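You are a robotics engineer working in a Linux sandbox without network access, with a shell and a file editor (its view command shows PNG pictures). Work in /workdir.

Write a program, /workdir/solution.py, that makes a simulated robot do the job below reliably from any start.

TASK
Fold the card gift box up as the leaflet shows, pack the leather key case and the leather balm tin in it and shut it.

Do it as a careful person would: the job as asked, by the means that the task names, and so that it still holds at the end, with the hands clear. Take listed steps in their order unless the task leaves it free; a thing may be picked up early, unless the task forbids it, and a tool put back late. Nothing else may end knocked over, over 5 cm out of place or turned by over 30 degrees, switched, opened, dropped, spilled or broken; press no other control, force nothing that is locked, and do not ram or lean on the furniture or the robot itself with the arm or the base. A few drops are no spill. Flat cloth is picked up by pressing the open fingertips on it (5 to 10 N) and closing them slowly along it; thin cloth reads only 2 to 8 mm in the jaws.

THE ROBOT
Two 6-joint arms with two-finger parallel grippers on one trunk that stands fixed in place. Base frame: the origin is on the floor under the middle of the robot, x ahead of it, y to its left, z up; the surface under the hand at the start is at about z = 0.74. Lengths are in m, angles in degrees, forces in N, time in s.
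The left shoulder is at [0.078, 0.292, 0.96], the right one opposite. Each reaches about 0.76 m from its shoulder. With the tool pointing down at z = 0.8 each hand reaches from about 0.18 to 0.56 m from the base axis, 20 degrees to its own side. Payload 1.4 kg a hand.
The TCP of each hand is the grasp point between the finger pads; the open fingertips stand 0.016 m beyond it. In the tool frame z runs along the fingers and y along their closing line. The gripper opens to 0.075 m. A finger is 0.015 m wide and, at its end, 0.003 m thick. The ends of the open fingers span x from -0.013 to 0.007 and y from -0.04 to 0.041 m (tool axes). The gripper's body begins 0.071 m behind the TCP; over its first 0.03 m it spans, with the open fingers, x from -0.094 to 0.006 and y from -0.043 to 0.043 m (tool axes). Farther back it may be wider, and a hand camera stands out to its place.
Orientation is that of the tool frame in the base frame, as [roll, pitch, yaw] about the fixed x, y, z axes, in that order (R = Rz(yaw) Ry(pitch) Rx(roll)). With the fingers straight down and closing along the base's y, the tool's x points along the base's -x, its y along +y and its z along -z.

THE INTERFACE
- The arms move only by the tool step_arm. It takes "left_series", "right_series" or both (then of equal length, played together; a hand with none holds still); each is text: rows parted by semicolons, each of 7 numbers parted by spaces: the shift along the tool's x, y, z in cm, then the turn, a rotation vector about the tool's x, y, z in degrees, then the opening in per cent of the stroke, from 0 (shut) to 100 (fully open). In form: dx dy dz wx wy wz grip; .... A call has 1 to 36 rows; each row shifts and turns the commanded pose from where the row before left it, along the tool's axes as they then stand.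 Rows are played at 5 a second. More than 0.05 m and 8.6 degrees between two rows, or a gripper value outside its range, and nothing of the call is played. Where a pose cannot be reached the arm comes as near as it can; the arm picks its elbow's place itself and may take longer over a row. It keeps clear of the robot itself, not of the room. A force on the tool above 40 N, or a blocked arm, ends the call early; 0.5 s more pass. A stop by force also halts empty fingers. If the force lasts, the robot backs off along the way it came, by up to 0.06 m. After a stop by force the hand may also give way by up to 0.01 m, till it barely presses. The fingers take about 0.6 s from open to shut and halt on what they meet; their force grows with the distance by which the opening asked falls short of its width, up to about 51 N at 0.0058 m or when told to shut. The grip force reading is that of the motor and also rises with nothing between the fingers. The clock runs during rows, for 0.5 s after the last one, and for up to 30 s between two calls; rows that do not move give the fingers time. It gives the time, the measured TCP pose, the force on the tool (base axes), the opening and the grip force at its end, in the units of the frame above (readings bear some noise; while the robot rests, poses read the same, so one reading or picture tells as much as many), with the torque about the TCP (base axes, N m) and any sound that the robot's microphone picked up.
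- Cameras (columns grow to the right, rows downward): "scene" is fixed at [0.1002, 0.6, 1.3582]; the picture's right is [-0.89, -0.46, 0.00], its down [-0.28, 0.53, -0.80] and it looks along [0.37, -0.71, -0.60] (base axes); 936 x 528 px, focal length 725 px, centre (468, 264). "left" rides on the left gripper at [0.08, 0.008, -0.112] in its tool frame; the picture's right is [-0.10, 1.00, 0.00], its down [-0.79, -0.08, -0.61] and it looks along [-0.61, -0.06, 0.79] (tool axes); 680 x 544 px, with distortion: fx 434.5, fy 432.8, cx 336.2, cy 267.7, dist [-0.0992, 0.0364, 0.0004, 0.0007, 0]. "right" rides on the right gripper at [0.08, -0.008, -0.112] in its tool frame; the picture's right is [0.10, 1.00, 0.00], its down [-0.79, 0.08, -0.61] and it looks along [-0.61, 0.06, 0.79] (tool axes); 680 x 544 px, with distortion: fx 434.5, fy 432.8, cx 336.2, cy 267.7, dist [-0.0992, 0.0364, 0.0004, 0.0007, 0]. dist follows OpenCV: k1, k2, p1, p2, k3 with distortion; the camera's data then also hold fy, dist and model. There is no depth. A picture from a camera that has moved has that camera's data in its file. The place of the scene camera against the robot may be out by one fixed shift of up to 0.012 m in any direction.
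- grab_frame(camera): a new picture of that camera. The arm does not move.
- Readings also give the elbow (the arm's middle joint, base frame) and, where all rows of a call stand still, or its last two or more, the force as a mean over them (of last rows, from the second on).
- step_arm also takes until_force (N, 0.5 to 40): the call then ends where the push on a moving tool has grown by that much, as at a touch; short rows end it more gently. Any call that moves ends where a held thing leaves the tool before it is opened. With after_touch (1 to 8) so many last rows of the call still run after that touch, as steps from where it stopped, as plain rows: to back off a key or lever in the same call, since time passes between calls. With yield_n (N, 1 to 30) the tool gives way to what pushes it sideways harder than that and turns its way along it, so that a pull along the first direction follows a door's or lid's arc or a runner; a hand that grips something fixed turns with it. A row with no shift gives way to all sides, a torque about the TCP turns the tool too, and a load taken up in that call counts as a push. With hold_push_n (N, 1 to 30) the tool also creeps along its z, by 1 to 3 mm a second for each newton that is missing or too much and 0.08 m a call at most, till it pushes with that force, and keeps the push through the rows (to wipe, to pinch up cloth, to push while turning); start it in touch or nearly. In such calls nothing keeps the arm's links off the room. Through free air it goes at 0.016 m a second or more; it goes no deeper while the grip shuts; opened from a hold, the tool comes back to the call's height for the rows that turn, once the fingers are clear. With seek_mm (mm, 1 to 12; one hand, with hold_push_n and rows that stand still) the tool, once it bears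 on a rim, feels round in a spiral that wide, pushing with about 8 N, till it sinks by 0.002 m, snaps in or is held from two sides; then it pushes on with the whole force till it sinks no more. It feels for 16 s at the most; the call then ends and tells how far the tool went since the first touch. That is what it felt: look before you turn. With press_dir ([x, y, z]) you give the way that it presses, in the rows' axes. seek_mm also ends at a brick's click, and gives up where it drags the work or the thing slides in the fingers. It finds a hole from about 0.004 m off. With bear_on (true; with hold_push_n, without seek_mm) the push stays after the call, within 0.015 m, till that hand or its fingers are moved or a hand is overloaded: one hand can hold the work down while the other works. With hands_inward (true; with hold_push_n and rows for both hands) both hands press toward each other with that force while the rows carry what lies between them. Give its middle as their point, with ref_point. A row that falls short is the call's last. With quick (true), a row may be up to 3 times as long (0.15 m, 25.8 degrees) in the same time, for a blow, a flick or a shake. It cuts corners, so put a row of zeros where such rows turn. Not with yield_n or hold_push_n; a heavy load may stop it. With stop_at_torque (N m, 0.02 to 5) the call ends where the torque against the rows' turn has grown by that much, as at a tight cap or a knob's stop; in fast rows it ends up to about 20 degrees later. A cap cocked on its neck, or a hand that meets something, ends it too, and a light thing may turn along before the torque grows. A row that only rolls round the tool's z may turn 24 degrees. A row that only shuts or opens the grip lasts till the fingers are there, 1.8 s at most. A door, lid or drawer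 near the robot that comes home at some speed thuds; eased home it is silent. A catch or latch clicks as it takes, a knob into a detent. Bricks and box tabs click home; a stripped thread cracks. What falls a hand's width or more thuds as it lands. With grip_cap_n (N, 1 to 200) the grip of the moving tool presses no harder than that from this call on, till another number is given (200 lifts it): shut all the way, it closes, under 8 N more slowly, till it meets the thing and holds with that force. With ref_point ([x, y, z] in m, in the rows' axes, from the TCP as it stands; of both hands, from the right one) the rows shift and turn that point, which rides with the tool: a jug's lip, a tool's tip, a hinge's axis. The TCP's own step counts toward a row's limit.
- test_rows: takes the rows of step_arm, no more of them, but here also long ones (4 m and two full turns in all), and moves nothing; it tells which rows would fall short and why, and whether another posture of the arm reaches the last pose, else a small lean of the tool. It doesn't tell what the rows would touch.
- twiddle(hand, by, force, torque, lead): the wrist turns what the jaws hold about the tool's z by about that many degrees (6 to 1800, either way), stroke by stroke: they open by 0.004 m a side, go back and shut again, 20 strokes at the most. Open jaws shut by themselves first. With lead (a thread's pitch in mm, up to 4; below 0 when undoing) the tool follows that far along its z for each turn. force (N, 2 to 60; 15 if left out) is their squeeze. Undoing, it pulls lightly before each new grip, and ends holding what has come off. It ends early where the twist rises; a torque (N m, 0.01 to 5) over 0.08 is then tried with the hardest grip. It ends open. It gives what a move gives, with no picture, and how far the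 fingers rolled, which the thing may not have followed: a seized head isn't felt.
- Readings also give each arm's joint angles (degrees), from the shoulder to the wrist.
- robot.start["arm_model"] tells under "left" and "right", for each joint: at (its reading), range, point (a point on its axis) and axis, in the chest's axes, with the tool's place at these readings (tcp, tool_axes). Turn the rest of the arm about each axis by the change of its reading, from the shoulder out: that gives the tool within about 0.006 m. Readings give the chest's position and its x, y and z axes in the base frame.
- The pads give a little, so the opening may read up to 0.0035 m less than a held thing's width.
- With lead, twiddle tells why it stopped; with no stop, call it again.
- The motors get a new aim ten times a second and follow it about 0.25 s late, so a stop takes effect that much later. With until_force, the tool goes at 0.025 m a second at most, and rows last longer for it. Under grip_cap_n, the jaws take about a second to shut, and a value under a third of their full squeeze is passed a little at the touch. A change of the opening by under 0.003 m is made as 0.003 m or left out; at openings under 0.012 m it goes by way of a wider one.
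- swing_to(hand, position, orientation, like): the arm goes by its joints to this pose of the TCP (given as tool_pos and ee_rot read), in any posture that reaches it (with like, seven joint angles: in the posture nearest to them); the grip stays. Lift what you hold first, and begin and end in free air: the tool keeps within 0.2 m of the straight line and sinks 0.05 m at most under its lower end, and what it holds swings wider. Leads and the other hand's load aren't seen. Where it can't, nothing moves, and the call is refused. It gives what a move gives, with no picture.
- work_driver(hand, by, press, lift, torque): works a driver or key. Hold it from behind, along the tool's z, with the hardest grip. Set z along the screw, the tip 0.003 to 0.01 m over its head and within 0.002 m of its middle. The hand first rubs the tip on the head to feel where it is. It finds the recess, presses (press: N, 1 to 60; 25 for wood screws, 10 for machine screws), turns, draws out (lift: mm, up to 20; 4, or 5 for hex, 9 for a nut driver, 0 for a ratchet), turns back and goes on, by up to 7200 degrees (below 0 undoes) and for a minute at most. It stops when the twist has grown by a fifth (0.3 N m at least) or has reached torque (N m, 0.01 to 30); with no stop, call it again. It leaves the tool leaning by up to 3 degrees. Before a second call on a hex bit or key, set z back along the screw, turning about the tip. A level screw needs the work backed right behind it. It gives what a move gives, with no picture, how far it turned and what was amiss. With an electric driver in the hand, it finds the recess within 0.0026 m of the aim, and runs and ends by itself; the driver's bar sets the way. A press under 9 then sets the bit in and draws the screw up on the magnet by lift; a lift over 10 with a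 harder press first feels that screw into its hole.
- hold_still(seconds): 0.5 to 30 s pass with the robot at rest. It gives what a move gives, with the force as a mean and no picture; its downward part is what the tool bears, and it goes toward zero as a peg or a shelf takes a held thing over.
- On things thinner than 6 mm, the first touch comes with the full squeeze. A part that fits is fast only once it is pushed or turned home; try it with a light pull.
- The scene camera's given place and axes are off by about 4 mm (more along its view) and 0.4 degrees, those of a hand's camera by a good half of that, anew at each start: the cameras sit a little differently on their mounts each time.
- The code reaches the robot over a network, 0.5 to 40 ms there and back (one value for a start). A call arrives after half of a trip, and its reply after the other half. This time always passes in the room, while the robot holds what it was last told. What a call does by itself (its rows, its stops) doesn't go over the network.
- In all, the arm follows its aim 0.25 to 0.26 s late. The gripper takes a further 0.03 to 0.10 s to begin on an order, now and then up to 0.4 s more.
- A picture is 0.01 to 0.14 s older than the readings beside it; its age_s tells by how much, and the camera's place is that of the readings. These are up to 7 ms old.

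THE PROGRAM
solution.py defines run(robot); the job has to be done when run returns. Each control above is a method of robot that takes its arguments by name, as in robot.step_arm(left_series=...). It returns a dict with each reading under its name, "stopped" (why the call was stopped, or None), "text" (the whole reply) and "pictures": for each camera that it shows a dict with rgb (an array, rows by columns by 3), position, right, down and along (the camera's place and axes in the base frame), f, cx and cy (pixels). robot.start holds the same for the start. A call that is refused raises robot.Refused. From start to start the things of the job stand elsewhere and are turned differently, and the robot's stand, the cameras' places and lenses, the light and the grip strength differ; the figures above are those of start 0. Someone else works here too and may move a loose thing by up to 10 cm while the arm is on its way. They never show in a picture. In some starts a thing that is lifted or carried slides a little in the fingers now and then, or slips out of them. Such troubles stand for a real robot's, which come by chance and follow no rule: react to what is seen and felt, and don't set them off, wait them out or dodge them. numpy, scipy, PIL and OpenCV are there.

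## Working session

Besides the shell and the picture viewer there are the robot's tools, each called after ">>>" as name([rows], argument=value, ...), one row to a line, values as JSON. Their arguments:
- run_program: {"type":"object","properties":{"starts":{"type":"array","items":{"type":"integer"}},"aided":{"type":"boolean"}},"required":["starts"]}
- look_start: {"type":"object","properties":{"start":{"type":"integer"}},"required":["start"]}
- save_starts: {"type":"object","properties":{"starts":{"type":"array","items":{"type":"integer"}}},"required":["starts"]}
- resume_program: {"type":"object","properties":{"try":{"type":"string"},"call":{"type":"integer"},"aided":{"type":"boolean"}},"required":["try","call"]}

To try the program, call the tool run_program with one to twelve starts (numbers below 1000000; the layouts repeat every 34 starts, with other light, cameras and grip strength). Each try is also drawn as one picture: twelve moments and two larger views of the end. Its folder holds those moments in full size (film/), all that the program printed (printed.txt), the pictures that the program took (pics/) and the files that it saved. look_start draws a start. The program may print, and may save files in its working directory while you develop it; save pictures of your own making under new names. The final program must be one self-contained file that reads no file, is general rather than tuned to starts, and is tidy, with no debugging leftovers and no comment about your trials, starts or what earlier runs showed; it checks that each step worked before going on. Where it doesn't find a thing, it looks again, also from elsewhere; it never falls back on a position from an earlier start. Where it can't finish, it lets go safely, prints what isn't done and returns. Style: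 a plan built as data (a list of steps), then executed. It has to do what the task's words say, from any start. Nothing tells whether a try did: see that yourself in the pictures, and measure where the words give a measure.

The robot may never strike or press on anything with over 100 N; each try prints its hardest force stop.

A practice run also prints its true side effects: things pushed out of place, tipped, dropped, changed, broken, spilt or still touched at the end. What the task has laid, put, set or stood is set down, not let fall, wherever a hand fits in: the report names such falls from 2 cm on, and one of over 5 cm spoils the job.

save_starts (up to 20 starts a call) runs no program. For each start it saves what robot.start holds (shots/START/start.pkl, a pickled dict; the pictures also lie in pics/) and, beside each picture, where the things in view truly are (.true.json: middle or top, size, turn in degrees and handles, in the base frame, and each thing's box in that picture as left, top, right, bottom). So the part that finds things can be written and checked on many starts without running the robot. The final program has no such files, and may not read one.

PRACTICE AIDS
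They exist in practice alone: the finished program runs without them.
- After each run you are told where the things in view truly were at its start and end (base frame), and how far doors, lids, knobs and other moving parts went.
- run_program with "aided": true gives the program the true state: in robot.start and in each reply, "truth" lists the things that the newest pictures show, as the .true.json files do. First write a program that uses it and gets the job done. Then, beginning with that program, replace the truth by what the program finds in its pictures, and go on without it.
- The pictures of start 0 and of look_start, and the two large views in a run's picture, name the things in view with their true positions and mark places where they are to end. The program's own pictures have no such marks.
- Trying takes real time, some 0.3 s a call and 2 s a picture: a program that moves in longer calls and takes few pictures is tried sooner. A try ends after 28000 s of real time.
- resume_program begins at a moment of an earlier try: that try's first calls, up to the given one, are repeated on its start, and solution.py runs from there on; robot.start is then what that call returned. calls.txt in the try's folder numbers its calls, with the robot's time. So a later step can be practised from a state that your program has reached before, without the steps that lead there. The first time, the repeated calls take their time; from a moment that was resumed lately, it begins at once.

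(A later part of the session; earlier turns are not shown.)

```bash
cd /workdir; cat src/e_find.py; python3 dev/brief.py 049; ls runs | tail -30
```

```text
# ---------------------------------------------------------------- finding things

Shape = namedtuple('Shape', 'length width height rounding')
THINGS = {'balm tin': Shape(52.0, 52.0, 21.0, 26.0), 'key case': Shape(100.0, 48.0, 20.0, 8.0)}
LEAFLET_WIDTH, LEAFLET_LEAN = 430.0, 30.0

# The table's near and left edges, and the middle of the leaflet's lower edge with x pointing away from the robot.
Table = namedtuple('Table', 'near left leaflet')


def plan_points(pitch, height=0.0):
    x, y = np.meshgrid(np.arange(60, 860, pitch), np.arange(-600, 660, pitch))
    return np.dstack([x, y, np.full_like(x, TABLE + height, float)])


def pale_plan(views, points):
    """The table seen from above: 1 where it is pale, -1 on wood, 0 where the views don't tell."""
    layers = np.array([view.at(view.pale, points) for view in views]) * 2 - 1
    return np.nansum(layers, 0) / np.maximum(np.isfinite(layers).sum(0), 1)


def best_match(layers, points, pattern, yaws, allowed=True):
    """Where, and turned how, the layers of a plan agree best with the weights that pattern(x, y) gives."""
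    pitch, (radius, weights) = points[0, 1, 0] - points[0, 0, 0], pattern
    x, y = np.meshgrid(*[np.arange(-(radius // pitch), radius // pitch + 1) * pitch] * 2)
    best = (-np.inf, None)
    for yaw in yaws:
        kernels = weights(x * cos(yaw) + y * sin(yaw), y * cos(yaw) - x * sin(yaw))
        score = sum(cv2.filter2D(np.nan_to_num(layer).astype(np.float32), -1, kernel.astype(np.float32),
                                 borderType=cv2.BORDER_CONSTANT) for layer, kernel in zip(layers, kernels))
        score = np.where(allowed, score, -np.inf)
        spot = np.unravel_index(score.argmax(), score.shape)
        if score[spot] > best[0]:
            best = (score[spot], on_table(*points[spot][:2], yaw))
    return best


def mean_over(region):
    return region / max(region.sum(), 1)


def beyond_blank(x, y):
    """How far points of the box's frame lie outside the flat blank; below 0 inside."""
    blank = np.zeros((800, 800), np.uint8)
    for outline in OUTLINES.values():
        cv2.fillPoly(blank, [np.int32(outline[:, :2] + 400)], 1)
    blank = cv2.morphologyEx(blank, cv2.MORPH_CLOSE, np.ones((7, 7), np.uint8))
    depth = cv2.distanceTransform(1 - blank, cv2.DIST_L2, 3) - cv2.distanceTransform(blank, cv2.DIST_L2, 3)
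    return sample(depth, np.dstack([x, y]) + 400)


def blank_weights(x, y):
    beyond = beyond_blank(x, y)
    return [mean_over(beyond < 0) + mean_over((beyond < 0) & (beyond > -30)) - 2 * mean_over((beyond > 0) & (beyond < 30))]


def leaflet_weights(x, y):
    face = (x > 0) & (x < 50) & (abs(y) < LEAFLET_WIDTH / 2)
    return [mean_over(face) - mean_over((x > -35) & (x < 12) & (abs(y) < LEAFLET_WIDTH / 2 + 45) & ~face)]


def case_weights(x, y):
    from_seam = np.maximum(abs(x) - 45, abs(y) - 18.5)
    return [0.35 * (mean_over(from_seam < -3) - mean_over(abs(from_seam - 28) < 4)),
            0.65 * (mean_over(abs(from_seam) < 1.6) - mean_over(abs(abs(from_seam) - 6) < 2))]


def tin_weights(x, y):
    radius = np.hypot(x, y)
    return [0.6 * (mean_over(radius < 21.5) - mean_over((radius > 23) & (radius < 33))),
            0.4 * (mean_over(radius < 26) - mean_over((radius > 28) & (radius < 36)))]


def find_blank(views):
    """The flat blank, roughly, from cameras that may look some degrees off. None if it doesn't show."""
    points = plan_points(6)
    plan = pale_plan(views, points)
    score, place = best_match([plan], points, (330, blank_weights), range(0, 360, 6))
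    if score < 1.0:
        return None
    ends = [Box(place @ shift(z=CARD / 2) @ turn(Z, flip, np.array([0, 52, 0.0]))) for flip in (0, 180)]
    return max(ends, key=lambda box: sum(fit_box(view, box, (0.01, 0.01), (15, 5), {}, FAR_SEARCH).share**2
                                         for view in views))


def find_table(views, blank):
    """The table's edges and the leaflet, with the flat blank left out. None if they don't show."""
    points = plan_points(4)
    plan = pale_plan(views, points) * (beyond_blank(*carry(inv(blank.place), points)[..., :2].transpose(2, 0, 1)) > 22)
    x, y = points[0, :, 0], points[:, 0, 1]
    near = x[np.cumsum(plan[abs(y) < 380].sum(0) * (x < 480)).argmax()]
    left = y[np.cumsum(-plan[:, (x > near + 30) & (x < near + 300)].sum(1) - 0.1).argmax()]
    allowed = (points[..., 0] > near + 250) & (abs(points[..., 1]) < 350)
    score, leaflet = best_match([plan], points, (270, leaflet_weights), range(-24, 25, 2), allowed)
    return Table(near, left, leaflet) if score > 0.9 else None


def find_thing(view, name, table, height=0.0):
    """The key case or the tin in a picture, and how well it matches, from 0 to 1."""
    points = plan_points(2, THINGS[name].height + height)
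    allowed = (points[..., 0] > table.near) & (points[..., 1] < table.left) & (to_leaflet(table, points) > 15)
    if name == 'balm tin':
        layers = [view.at(layer, points) for layer in (ramp(-view.redness, 0.45, 0.65), view.pale)]
        return best_match(layers, points, (40, tin_weights), [0], allowed)
    bright = cv2.morphologyEx(np.log(view.light + 3), cv2.MORPH_TOPHAT, np.ones((11, 11), np.uint8))
    layers = [view.at(layer, points) for layer in (ramp(view.redness, 0.04, 0.2), ramp(bright, 0.1, 0.5))]
    rough = yaw_of(best_match(layers, points, (92, case_weights), range(0, 180, 6), allowed)[1])
    return best_match(layers, points, (92, case_weights), rough + np.arange(-3, 4, 1.5), allowed)


def to_leaflet(table, points):
    """How far points lie from the leaflet; below 0 behind its face."""
    x, y, z = np.moveaxis(carry(inv(table.leaflet), points), -1, 0)
    ahead, beside = z * sin(LEAFLET_LEAN) - x * cos(LEAFLET_LEAN), abs(y) - LEAFLET_WIDTH / 2 - 25
    return np.where(beside > 0, np.hypot(np.maximum(ahead, 0), beside), ahead)


def to_thing(name, place, points):
    """How far points lie from the key case or the tin, seen from above."""
    length, width, _, rounding = THINGS[name]
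    beyond = np.abs(carry(inv(place), points)[:, :2]) - np.array([length, width]) / 2 + rounding
    return norm(np.maximum(beyond, 0), axis=1) - rounding


class Silhouette:
    """Rates a box by how well it covers what is pale on the table, and no wood, in a picture."""

    SCALE = 4

    def __init__(self, view, table, things):
        rows, columns = np.array(view.hidden.shape) // self.SCALE
        pixels = (np.dstack(np.meshgrid(np.arange(columns), np.arange(rows))) + 0.5) * self.SCALE - 0.5
        rays, eye = view.rays(pixels), view.camera[:3, 3]
        ground = eye + rays * ((TABLE - eye[2]) / np.minimum(rays[..., 2], -0.02))[..., None]
        on_wood = ((ground[..., 0] > table.near + 12) & (ground[..., 1] < table.left - 15) & (ground[..., 1] > -560)
                   & (carry(inv(table.leaflet), ground)[..., 0] < -15))
        shown = sample(view.hidden, pixels, 1) == 0
        for name, place in things.items():
            shown &= norm(np.cross(carry(place, 10 * Z) - eye, rays), axis=-1) > THINGS[name].length / 2 + 12
        pale = cv2.resize(view.pale, (columns, rows), interpolation=cv2.INTER_AREA)
        self.view, self.votes = view, np.float32((pale * on_wood - (1 - pale)) * shown)

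    def cover(self, box):
        mask, outlines = np.zeros(self.votes.shape, np.uint8), box.outlines()
        pixels = ((self.view.project(np.vstack(outlines)) + 0.5) / self.SCALE - 0.5).clip(-2000, 2000)
        for polygon in np.split(np.int32(pixels * 16), np.cumsum([len(outline) for outline in outlines])[:-1]):
            cv2.fillPoly(mask, [polygon], 1, shift=4)
        return mask

    def score(self, box):
        return float((self.votes * self.cover(box)).sum())

    def misfit(self, box):
        """The share of the box, and of what is pale, that lies well off the other."""
        cover = self.cover(box) > 0
        wrong = np.uint8(np.where(cover, self.votes < -0.5, self.votes > 0.5))
        return cv2.erode(wrong, np.ones((3, 3), np.uint8)).sum() / max((self.votes > 0.5).sum(), 1500)


def rim_score(view, box):
    """How much of the box's outlines that should show meets an edge in the picture."""
    edges = visible_edges(view, box, view.camera)
    if not len(edges.owner):
        return 0.0
    least = np.full(len(edges.owner), 0.12)
    offset, found = nearest_edges(np.log(view.light + 8), view.hidden, edges.pixels, edges.normals, 8, least < 0, least)
    return (found * np.exp(-(offset / 5)**2) - 0.25).sum()


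def track_box(view, silhouette, box, place_spread, angle_spreads):
    """Searches about the box as it was known, within the spreads, for the one that the picture shows."""
    names, rng = list(angle_spreads), np.random.default_rng(0)
    spread = np.array([place_spread[0], *place_spread, *angle_spreads.values()], float)
    middle = carry(inv(box.place), box.corners().mean(0)) * (1, 1, 0)

    def state(x):
        x = x * spread
        return box.at(box.place @ shift(x[0], x[1]) @ turn(Z, x[2], middle)).bent(
            {name: min(max(box.angles[name] + by, 0), 102) for name, by in zip(names, x[3:])})

    def merit(x):
        return silhouette.score(state(x)) - 12 * np.log1p(x**2).sum()

    best, scatter = np.zeros(len(spread)), np.eye(len(spread)) * 3
    for _ in range(10):
        tries = np.vstack([best, rng.multivariate_normal(best, scatter, 70)])
        tries = tries[np.argsort([-merit(x) for x in tries])[:12]]
        scatter = 0.25 * scatter + 0.75 * (tries - best).T @ (tries - best) / len(tries)
        best = tries[:6].mean(0)
    for k in range(3, len(spread)):
        tries = [best + np.eye(len(spread))[k] * by / spread[k]
                 for by in np.arange(-(3 * spread[k] // 4), 3 * spread[k] // 4 + 1) * 4]
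        best = max(tries, key=lambda x: merit(x) + 3 * rim_score(view, state(x)))
    found = state(best)
    fits = [fit_box(view, found, (3, 1), (0.7, 0.2), dict.fromkeys(names, 3.0), (12, 8, 5, 3, 3))]
    fits += [fit_box(view, start, (8, 3), (0.7, 0.2), dict.fromkeys(names, 8.0), (20, 12, 8, 5, 3, 3))
             for start in (box, box.at(found.place), found.at(box.place))]
    scores = np.array([(silhouette.score(fit.box), rim_score(view, fit.box)) for fit in fits])
    scores = scores / np.maximum(scores.max(0), (500, 30))
    return fits[np.argmax([fit.share for fit in fits] + scores @ (5, 0.5))].box


== 049_start0
find the blank, the leaflet and the things @0 t=0: <5 miss 0.56> <16 miss 1.16> 
put the balm tin aside @43 t=68: <0.73 [-1 3] -0 z750> <0.74 [1 6] -0 z750> 
put the key case aside @53 t=90: <0.65 [-2 4] -0 z750> <0.65 [-2 6] -1 z750> 
fold one side up @65 t=113: s-=82 fe-=-1 be-=-1
fold the other side up @84 t=157: s-=82 s+=81 fe+=-1 be+=-1
turn the front ears in @106 t=206: s+=81 ba=1 li=0 fe+=89 s-=82 fe-=88
turn the back ears in @133 t=292: s+=82 fr=-1 be+=91 s-=82 be-=91
raise the front wall @163 t=379: s-=82 be-=84 fr=40 to=1 in=1
roll the front wall in and lock it @180 t=421: (left) 
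    PRINT Trying to roll the front wall in and lock it: the tabs have not clicked home <look216 m0.002 fr=39 to=48 in=105 err[-1 1] 0.1 true fr=45 to=34 in=71> <look218 m0.000 fr=41 to=47 in=96 err[2 0] -0.1 true fr=45 to=34 in=71> 
    PRINT Trying to roll the front wall in and lock it: the fingers do not get down beside the wall <look233 m0.000 fr=44 to=39 in=43 err[-1 0] -0.1 true fr=52 to=9 in=71> <look235 m0.000 fr=45 to=39 in=42 err[2 0] -0.2 true fr=52 to=9 in=71> 
    PRINT Trying to roll the front wall in and lock it: the fingers do not get down beside the wall 
    GAVE UP roll the front wall in and lock it fr=52 to=11 in=71 fe-=88 fe+=89 s+=82 s-=82 be-=90
== 049_start1
find the blank, the leaflet and the things @0 t=0: <5 miss 0.74> <18 miss 1.24> 
put the balm tin aside @43 t=67: <0.75 [-1 2] 0 z750> <0.75 [-3 5] 0 z750> 
put the key case aside @52 t=90: <0.67 [-2 5] 0 z750> <0.68 [-5 5] -1 z750> 
fold one side up @64 t=111: <look85 m0.006 s-=97 err[-32 1] -1.2 true s-=54> s-=54
fold the other side up @85 t=159: <look90 m0.071 s+=1 err[0 0] 0.2 true s+=0> s-=54 s+=81 fe+=-1 be+=-1
turn the front ears in @108 t=211: 
    PRINT Trying to turn the front ears in: the left hand cannot reach there 
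    PRINT Trying to turn the front ears in: the left hand cannot reach there 
    PRINT Trying to turn the front ears in: the left hand cannot reach there 
    GAVE UP turn the front ears in s+=81
== 049_start23
find the blank, the leaflet and the things @0 t=0: <6 miss 0.99> <22 miss 1.23> 
put the balm tin aside @43 t=64: <0.82 [1 1] 0 z750> <0.82 [0 4] 0 z750> 
put the key case aside @53 t=86: <0.73 [0 3] -0 z750> <0.72 [1 4] -2 z750> 
fold one side up @63 t=102: s+=81 fe+=-1 be+=-1
fold the other side up @83 t=147: s+=81 s-=81 fe-=-1 be-=-1
turn the front ears in @106 t=206: s+=82 ba=1 li=0 fe+=89 s-=82 fe-=81
turn the back ears in @133 t=291: s+=82 fr=-1 be+=91 in=2 s-=81 be-=88
raise the front wall @162 t=377: s-=82 fr=39 to=1 in=1 fe-=81
roll the front wall in and lock it @179 t=417: 
    PRINT Trying to roll the front wall in and lock it: the fingers do not get down beside the wall <look193 m0.010 fr=62 to=7 in=5 err[-1 2] 0.1 true fr=52 to=29 in=40> <look195 m0.000 fr=67 to=1 in=1 err[3 1] 0.1 true fr=52 to=29 in=40> 
    PRINT Trying to roll the front wall in and lock it: the fingers do not get down beside the wall <look209 m0.000 fr=48 to=36 in=32 err[-2 1] 0.0 true fr=52 to=29 in=40> (left) (left) 
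    PRINT Trying to roll the front wall in and lock it: the tabs have not clicked home 
    GAVE UP roll the front wall in and lock it fr=50 to=33 in=71 s-=81 fe-=81 fe+=88 s+=82
== 049_start24
find the blank, the leaflet and the things @0 t=0: <6 miss 0.97> <22 miss 1.35> 
put the balm tin aside @43 t=67: <0.81 [-4 4] 0 z750> <0.81 [-5 6] 0 z750> 
put the key case aside @55 t=93: <0.65 [-4 6] 0 z750> <0.65 [-4 6] -0 z750> 
fold one side up @65 t=116: 
    PRINT Trying to fold one side up: the side- has not come up 
    PRINT Trying to fold one side up: the robot stopped early (stopped in row 3 (right hand): the arm was blocked (hand on something outside); the commanded pose is now the measured one) 
    PRINT Trying to fold one side up: the robot stopped early (stopped in row 3 (right hand): the arm was blocked (hand on something outside); the commanded pose is now the measured one) 
    GAVE UP fold one side up s-=28
== 049_start26
find the blank, the leaflet and the things @0 t=0: <6 miss 1.26> <22 miss 1.40> 
put the balm tin aside @43 t=68: <0.76 [-4 3] -0 z750> <0.81 [-6 4] -0 z750> 
put the key case aside @55 t=95: <0.72 [-6 5] -1 z750> <0.68 [-8 6] -0 z750> 
fold one side up @67 t=118: 
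    PRINT Trying to fold one side up: the side+ has not come up s+=81 fe+=-1 be+=-1
fold the other side up @109 t=210: s+=81 s-=82 fe-=-1 be-=-1
turn the front ears in @139 t=293: <look162 m0.001 fe+=82 fe-=85 err[5 4] -0.4 true fe+=89 fe-=88> s+=81 ba=0 fe+=89 s-=82 fe-=88
turn the back ears in @162 t=374: s+=82 fr=1 be+=91 s-=82 be-=87
raise the front wall @192 t=462: s-=83 be-=62 fr=40 to=1 in=1
roll the front wall in and lock it @208 t=502: 
    PRINT Trying to roll the front wall in and lock it: the tabs have not clicked home <look243 m0.000 fr=5 to=44 in=62 err[5 3] 1.0 true fr=16 to=30 in=67> <look245 m0.003 fr=5 to=44 in=62 err[2 3] -0.1 true fr=16 to=30 in=67> 
    PRINT Trying to roll the front wall in and lock it: the inner wall is not between the fingers <look263 m0.000 fr=7 to=42 in=72 err[5 2] 1.0 true fr=16 to=34 in=75> 
    PRINT Trying to roll the front wall in and lock it: the inner wall is not between the fingers 
    GAVE UP roll the front wall in and lock it fr=16 to=34 in=76 fe-=88 fe+=87 s+=72 s-=82
== 049_start27
find the blank, the leaflet and the things @0 t=0: <6 miss 1.64> <22 miss 1.60> 
put the balm tin aside @43 t=69: <0.80 [-6 5] -0 z750> <0.82 [-5 7] -0 z750> 
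put the key case aside @54 t=99: <0.66 [-7 9] 0 z750> 
    PRINT Trying to put the key case aside: the key case is not between the fingers <0.63 [-7 2] -1 z750> <0.64 [-7 4] -1 z750> <0.63 [-6 6] -0 z750> 
fold one side up @81 t=152: s-=81 fe-=-1 be-=-1
fold the other side up @107 t=212: s-=81 s+=81 fe+=-1 be+=-1
turn the front ears in @130 t=264: s+=81 ba=0 li=0 fe+=90 s-=82 fe-=90
turn the back ears in @159 t=347: s+=81 fr=-1 be+=91 s-=82 be-=91
raise the front wall @184 t=427: s+=81 s-=82 be-=73 fr=40 to=1 in=1
roll the front wall in and lock it @206 t=489: 
    PRINT Trying to roll the front wall in and lock it: the fingers do not get down beside the wall <look221 m0.025 fr=34 to=0 in=0 err[-5 55] -3.1 true fr=52 to=29 in=43> <look221 m0.000 s+=65 s-=101 fr=26 to=81 in=11 err[-18 10] -3.5 true s+=81 s-=82 fr=52 to=29 in=43> <look223 m0.000 fr=44 to=68 in=1 err[-15 5] -0.6 true fr=52 to=29 in=43> (left) 
    PRINT Trying to roll the front wall in and lock it: the robot stopped early (stopped in row 17 (left hand): the arm was blocked; the commanded pose is now the measured one) <look243 m0.000 fr=42 to=98 in=50 err[-15 1] -3.3 true fr=52 to=33 in=71> <look245 m0.000 fr=44 to=87 in=45 err[-15 5] -0.5 true fr=52 to=33 in=71> 
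    PRINT Trying to roll the front wall in and lock it: the fingers do not get down beside the wall 
    GAVE UP roll the front wall in and lock it fr=52 to=22 in=71 fe+=89 fe-=90 s+=81 s-=82 be-=84
== 049_start3
find the blank, the leaflet and the things @0 t=0: <6 miss 0.81> <22 miss 1.14> 
put the balm tin aside @43 t=68: <0.76 [-1 2] -0 z750> <0.77 [-4 5] -0 z750> 
put the key case aside @55 t=93: <0.73 [-2 3] -1 z750> <0.74 [-5 5] 1 z750> 
fold one side up @66 t=114: 
    PRINT Trying to fold one side up: the robot stopped early (stopped in row 3 (right hand): the arm was blocked (hand on something outside); the commanded pose is now the measured one) 
    PRINT Trying to fold one side up: the robot stopped early (stopped in row 3 (right hand): the arm was blocked (hand on something outside); the commanded pose is now the measured one) 
    PRINT Trying to fold one side up: the robot stopped early (stopped in row 3 (right hand): the arm was blocked (hand on something outside); the commanded pose is now the measured one) 
    GAVE UP fold one side up s-=34
== 049_start9
find the blank, the leaflet and the things @0 t=0: <6 miss 0.93> <22 miss 1.16> 
put the balm tin aside @44 t=76: <0.79 [-2 4] 0 z750> <0.79 [-4 5] 0 z750> 
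put the key case aside @53 t=98: <0.71 [-2 6] -0 z750> <0.72 [-4 6] -1 z750> 
fold one side up @65 t=118: s+=82 fe+=-1 be+=-1
fold the other side up @86 t=165: 
    PRINT Trying to fold the other side up: the robot stopped early (stopped in row 2 (right hand): the force on the tool passed its limit at 40 N (the readings are from after the stop); the com s+=82 s-=80 fe-=-1 be-=-1
turn the front ears in @131 t=272: s+=83 ba=0 fe+=89 s-=81 fe-=84
turn the back ears in @159 t=358: fr=-0 be+=91 s-=81 be-=90
raise the front wall @187 t=441: s-=81 fr=40 to=1 in=1 fe-=84
roll the front wall in and lock it @203 t=481: 
    PRINT Trying to roll the front wall in and lock it: the fingers do not get down beside the wall <look217 m0.001 fr=48 to=38 in=25 err[0 0] 0.1 true fr=52 to=28 in=35> (left) (left) 
    PRINT Trying to roll the front wall in and lock it: the tabs have not clicked home <look257 m0.000 fr=34 to=51 in=47 err[0 -1] -0.1 true fr=41 to=30 in=66> <look259 m0.000 fr=37 to=45 in=49 err[1 -2] -0.3 true fr=41 to=30 in=66> 
    PRINT Trying to roll the front wall in and lock it: the fingers do not get down beside the wall 
    GAVE UP roll the front wall in and lock it fr=52 to=16 in=71 fe-=84 fe+=89 s-=81 s+=82
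044_start9
045_start0
045_start10
045_start13
045_start2
045_start20
045_start23
045_start24
045_start26
045_start27
045_start3
045_start31
045_start6
046_start0
046_start24
046_start26
046_start9
047_start9
048_start1
048_start23
048_start26
048_start27
049_start0
049_start1
049_start23
049_start24
049_start26
049_start27
049_start3
049_start9
```

```bash
cd /workdir; for s in 3 24 1; do echo == $s; python3 dev/brief.py 049_start$s "fold one side" "fold the other" | cut -c1-220; done
```

```text
== 3
== 049_start3
STEP fold one side up call 66 t=114 02:13:53
 chose grip:1 R (0, 10, 0) room 15
 69 look R m0.000 s6965 348 -46 208 s-=0 | err [0 0] -0.1 s-=-0 m0.000 
 chose grip:1 R (0, 10, 0) room 15
 70 prise:14 R[-111 2 4] a[0 -1 2] F[1 0 0] g74.7/0 | 347 -46 208 
 74 prise:18 R[-109 2 -1] a[-2 -1 2] F[7 1 22] g74.4/0 | 347 -46 208 
 75 prise:20 R[-104 3 -1] a[0 -2 2] F[-4 -1 21] g63.0/14 | 350 -45 209 
 76 prise:28 R[-101 3 5] a[-3 -2 3] F[-2 -1 22] g62.1/9 | 350 -45 209 s-=16 
 77 prise:28 R[-97 5 9] a[-6 -4 5] F[-1 0 16] g45.6/0 | 349 -45 208 s-=8 
 78 prise:28 R[-86 2 7] a[-12 -2 11] F[-1 0 11] g24.6/0 | 351 -44 208 
 STOP 79 stopped in row 3 (right hand): the arm was blocked (hand on something outside)
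 79 prise:28 R[-81 2 5] a[0 -1 0] F[-1 0 -1] g0.0/31 | 351 -44 208 
PRINT Trying to fold one side up: the robot stopped early (stopped in row 3 (right hand): the arm was blocked (hand on something outside))
 80 withdraw:10 L[-125 -493 208] a[-1 -1 0] F[1 0 -1] g74.7/0 | 351 -44 208 
 82 withdraw:10 R[-79 3 3] a[0 -1 0] F[1 0 0] g0.0/30 | 351 -44 208 
 86 look L m0.000 s5475 353 -44 208 s+=2 s-=9 | err [-1 1] -0.3 s+=0 s-=8 m0.000 
 chose grip:1 R (0, 10, 0) room 16
 89 look R m0.000 s7012 351 -44 208 s-=9 | err [0 0] -0.3 s-=8 m0.000 
 chose grip:1 R (0, 10, 0) room 18
 90 prise:14 R[-110 2 7] a[-1 -1 3] F[15 1 1] g75.0/0 | 351 -44 208 
 94 prise:18 R[-108 2 -1] a[-3 -1 2] F[2 0 23] g74.4/0 | 351 -44 208 
 95 prise:20 R[-105 3 -1] a[0 -1 2] F[-5 -1 21] g60.9/8 | 353 -43 208 
 96 prise:28 R[-101 4 4] a[-5 -2 4] F[-4 -1 21] g60.0/12 | 353 -43 208 s-=22 
 97 prise:28 R[-105 2 10] a[-3 -1 3] F[-2 0 14] g50.1/2 | 350 -45 208 s-=29 
 98 prise:28 R[-104 3 13] a[-2 -2 5] F[-3 0 13] g46.8/12 | 349 -45 208 s-=38 
 STOP 99 stopped in row 3 (right hand): the arm was blocked (hand on something outside)
 99 prise:28 R[-106 2 22] a[0 -1 0] F[3 2 1] g41.4/0 | 351 -45 209 s-=19 
PRINT Trying to fold one side up: the robot stopped early (stopped in row 3 (right hand): the arm was blocked (hand on something outside))
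 100 withdraw:10 L[-129 -491 209] a[0 0 0] F[-2 0 1] g74.7/0 | 351 -45 209 
 102 withdraw:10 R[-97 3 14] a[-3 0 3] F[-1 -1 0] g32.1/0 | 351 -45 209 
 106 look L m0.000 s5460 352 -45 208 s+=1 s-=21 | err [-1 0] -0.3 s+=0 s-=19 m0.000 
 chose grip:1 R (0, 10, 0) room 18
 109 look R m0.000 s6983 351 -45 208 s-=19 | err [0 1] -0.4 s-=19 m0.000 
 chose grip:1 R (0, 10, 0) room 18
 110 prise:14 R[-107 1 20] a[-2 0 1] F[1 0 1] g74.7/0 | 351 -45 209 
 114 prise:18 R[-107 2 -1] a[-2 -1 2] F[4 0 23] g74.4/0 | 351 -45 208 
 115 prise:20 R[-101 1 -1] a[0 0 2] F[-5 -1 21] g62.7/9 | 353 -43 208 
 116 prise:28 R[-99 3 6] a[-4 -2 3] F[-2 0 21] g60.9/8 | 353 -43 208 s-=35 
 117 prise:28 R[-105 3 9] a[-3 -2 5] F[-2 0 17] g47.1/2 | 348 -46 209 s-=41 
 118 prise:28 R[-102 3 13] a[-2 -2 6] F[-3 0 13] g45.9/10 | 348 -46 209 s-=51 
 STOP 119 stopped in row 3 (right hand): the arm was blocked (hand on something outside)
 119 prise:28 R[-102 2 23] a[0 -1 0] F[-1 -1 -1] g42.3/3 | 352 -44 209 s-=64 tilt1
PRINT Trying to fold one side up: the robot stopped early (stopped in row 3 (right hand): the arm was blocked (hand on something outside))
 120 withdraw:10 L[-130 -492 208] a[0 0 0] F[-2 0 1] g74.7/0 | 353 -44 209 s-=67 
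 122 withdraw:10 R[-95 5 24] a[-5 -2 3] F[1 0 1] g55.5/0 | 354 -43 210 s-=34 
GAVE UP fold one side up

== 24
== 049_start24
STEP fold one side up call 65 t=116 02:13:58
 chose drag:3 R ((0, 0), -165, 0) room 44
 67 drag:7 R[15 -5 2] a[25 -5 -1] F[-6 1 10] g74.4/0 | 461 -192 205 
 68 drag:10 R[18 -6 3] a[26 -6 -1] F[-9 3 11] g74.4/0 | 440 -197 206 
 69 drag:12 R[15 -5 34] a[3 -2 -2] F[-3 1 -2] g74.4/0 | 440 -197 206 
 71 look R m0.000 s7559 439 -198 205 | err [1 0] -0.1 m0.000 
 chose grip:1 R (0, 10, 0) room 16
 73 look R m0.000 s6596 440 -198 205 s-=1 | err [1 1] -0.3 s-=0 m0.000 
 chose grip:1 R (0, 10, 0) room 15
 74 prise:14 R[-112 1 5] a[2 1 2] F[8 -2 3] g74.4/0 | 440 -197 206 
 78 prise:18 R[-108 2 -1] a[-3 -1 2] F[2 -1 23] g73.9/0 | 440 -197 206 
 79 prise:20 R[-103 2 0] a[0 -1 1] F[-2 -1 20] g63.6/16 | 443 -196 205 
 80 prise:28 R[-99 1 5] a[-4 0 3] F[-3 -1 21] g62.9/12 | 443 -196 205 s-=16 
 81 prise:28 R[-94 1 7] a[-7 0 6] F[-1 -1 18] g36.7/0 | 443 -196 205 s-=8 
 82 prise:28 R[-78 0 1] a[-17 2 17] F[1 0 11] g0.7/0 | 445 -194 205 
 83 prise:28 R[-77 1 1] a[-15 0 22] F[-4 0 7] g0.7/0 | 445 -194 205 
 85 prise:34 R[-113 1 2] a[-1 1 1] F[8 0 15] g65.1/0 | 444 -194 205 
 86 stand_up:9 R[-119 1 13] a[-4 2 13] F[-8 2 -2] g0.0/44 | 415 -229 215 
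PRINT Trying to fold one side up: the side- has not come up
 87 withdraw:10 L[-233 -666 207] a[0 0 0] F[0 1 0] g75.0/0 | 415 -229 215 
 88 withdraw:10 R[-119 1 13] a[1 1 0] F[4 -1 0] g0.0/44 | 415 -229 215 
 91 look L m0.000 s3148 414 -228 214 s+=0 s-=7 | err [0 -1] -0.3 s+=0 s-=6 m0.000 
 chose grip:1 R (0, 10, 0) room 18
 94 look R m0.000 s6158 415 -230 214 s-=8 | err [1 1] -0.2 s-=6 m0.000 
 chose grip:1 R (0, 10, 0) room 17
 95 prise:14 R[-110 1 6] a[0 1 2] F[0 0 2] g74.8/0 | 415 -229 215 
 98 prise:18 R[-109 0 -1] a[-2 2 2] F[1 0 24] g74.4/0 | 415 -229 215 
 99 prise:20 R[-103 1 -2] a[1 1 3] F[-5 1 21] g62.7/10 | 417 -227 215 
 100 prise:28 R[-100 0 5] a[-3 2 3] F[-3 -1 20] g60.5/8 | 417 -227 215 s-=22 
 101 prise:28 R[-106 2 10] a[1 1 3] F[-3 0 16] g48.2/2 | 414 -229 215 s-=27 
 102 prise:28 R[-105 1 14] a[2 1 4] F[-1 -1 13] g44.2/10 | 414 -229 215 s-=37 
 STOP 103 stopped in row 3 (right hand): the arm was blocked (hand on something outside)
 103 prise:28 R[-107 2 24] a[0 1 0] F[0 0 0] g42.5/0 | 415 -230 215 s-=19 
PRINT Trying to fold one side up: the robot stopped early (stopped in row 3 (right hand): the arm was blocked (hand on something outside))
 104 withdraw:10 L[-237 -663 207] a[0 -1 0] F[-2 0 1] g75.0/0 | 415 -230 215 
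 106 withdraw:10 R[-95 -1 14] a[-3 3 3] F[-1 0 0] g29.9/0 | 415 -230 215 
 110 look L m0.000 s3272 415 -230 215 s+=1 s-=20 | err [0 0] -0.3 s+=0 s-=19 m0.000 
 chose grip:1 R (0, 10, 0) room 17
 113 look R m0.000 s6238 415 -232 215 s-=21 | err [1 2] -0.2 s-=19 m0.000 
 chose grip:1 R (0, 10, 0) room 16
 114 prise:14 R[-107 2 21] a[-1 0 1] F[-2 1 1] g74.8/0 | 414 -230 215 
 118 prise:18 R[-106 1 0] a[-2 1 1] F[4 -1 23] g74.4/0 | 414 -230 215 
 119 prise:20 R[-101 1 -1] a[0 1 2] F[-4 0 21] g62.0/12 | 416 -229 215 
 120 prise:28 R[-99 0 5] a[-4 2 4] F[-2 0 21] g59.4/8 | 416 -229 215 s-=34 
 121 prise:28 R[-99 1 10] a[-3 2 3] F[-1 -1 17] g52.8/5 | 416 -230 215 s-=45 
 122 prise:28 R[-102 1 13] a[0 1 6] F[-3 -2 12] g46.2/8 | 413 -232 215 s-=50 
 STOP 123 stopped in row 3 (right hand): the arm was blocked (hand on something outside)
 123 prise:28 R[-105 2 23] a[0 1 0] F[1 -1 2] g42.5/0 | 414 -233 216 s-=28 
PRINT Trying to fold one side up: the robot stopped early (stopped in row 3 (right hand): the arm was blocked (hand on something outside))
 124 withdraw:10 L[-248 -663 209] a[0 0 0] F[-1 0 -1] g75.0/0 | 414 -233 216 
 126 withdraw:10 R[-21 20 101] a[-2 -2 3] F[-3 1 -2] g31.0/0 | 414 -233 216 
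GAVE UP fold one side up

== 1
== 049_start1
STEP fold one side up call 64 t=111 02:13:47
 chose grip:1 R (0, 10, 0) room 22
 67 look R m0.000 s5440 359 -49 174 s-=-0 | err [0 2] -0.1 s-=-0 m0.000 
 chose grip:1 R (0, 10, 0) room 23
 68 prise:14 R[-112 2 5] a[0 0 1] F[-1 0 2] g74.9/0 | 359 -47 174 
 72 prise:18 R[-109 5 -2] a[-2 -3 3] F[1 0 23] g74.9/0 | 359 -47 174 
 73 prise:20 R[-102 4 -2] a[-2 -2 3] F[-2 0 21] g62.7/15 | 361 -47 174 
 74 prise:28 R[-100 5 5] a[-5 -3 3] F[-5 -1 21] g61.9/11 | 361 -47 174 s-=15 
 75 prise:28 R[-95 4 9] a[-9 -2 5] F[-1 -1 16] g46.0/0 | 360 -47 174 s-=8 
 76 prise:28 R[-85 4 8] a[-15 -2 10] F[0 1 13] g24.7/0 | 362 -47 173 
 77 prise:28 R[-74 6 2] a[-19 -4 20] F[-1 -1 10] g0.0/22 | 365 -47 173 
 79 prise:34 R[-110 3 1] a[-4 -2 1] F[3 2 14] g65.7/0 | 364 -47 173 
 80 stand_up:9 R[-117 2 32] a[12 0 -6] F[-1 2 5] g6.8/58 | 340 -46 175 s-=46 
 81 overbend:7 R[-79 2 42] a[20 8 -29] F[-2 1 12] g9.5/8 | 356 -40 176 s-=95 
 83 overbend:12 R[-96 8 67] a[-1 1 0] F[3 3 -1] g44.8/0 | 351 -41 176 s-=54 
 85 look R m0.006 s3817 383 -44 174 s-=97 | err [-32 1] -1.2 s-=54 m0.000 
```

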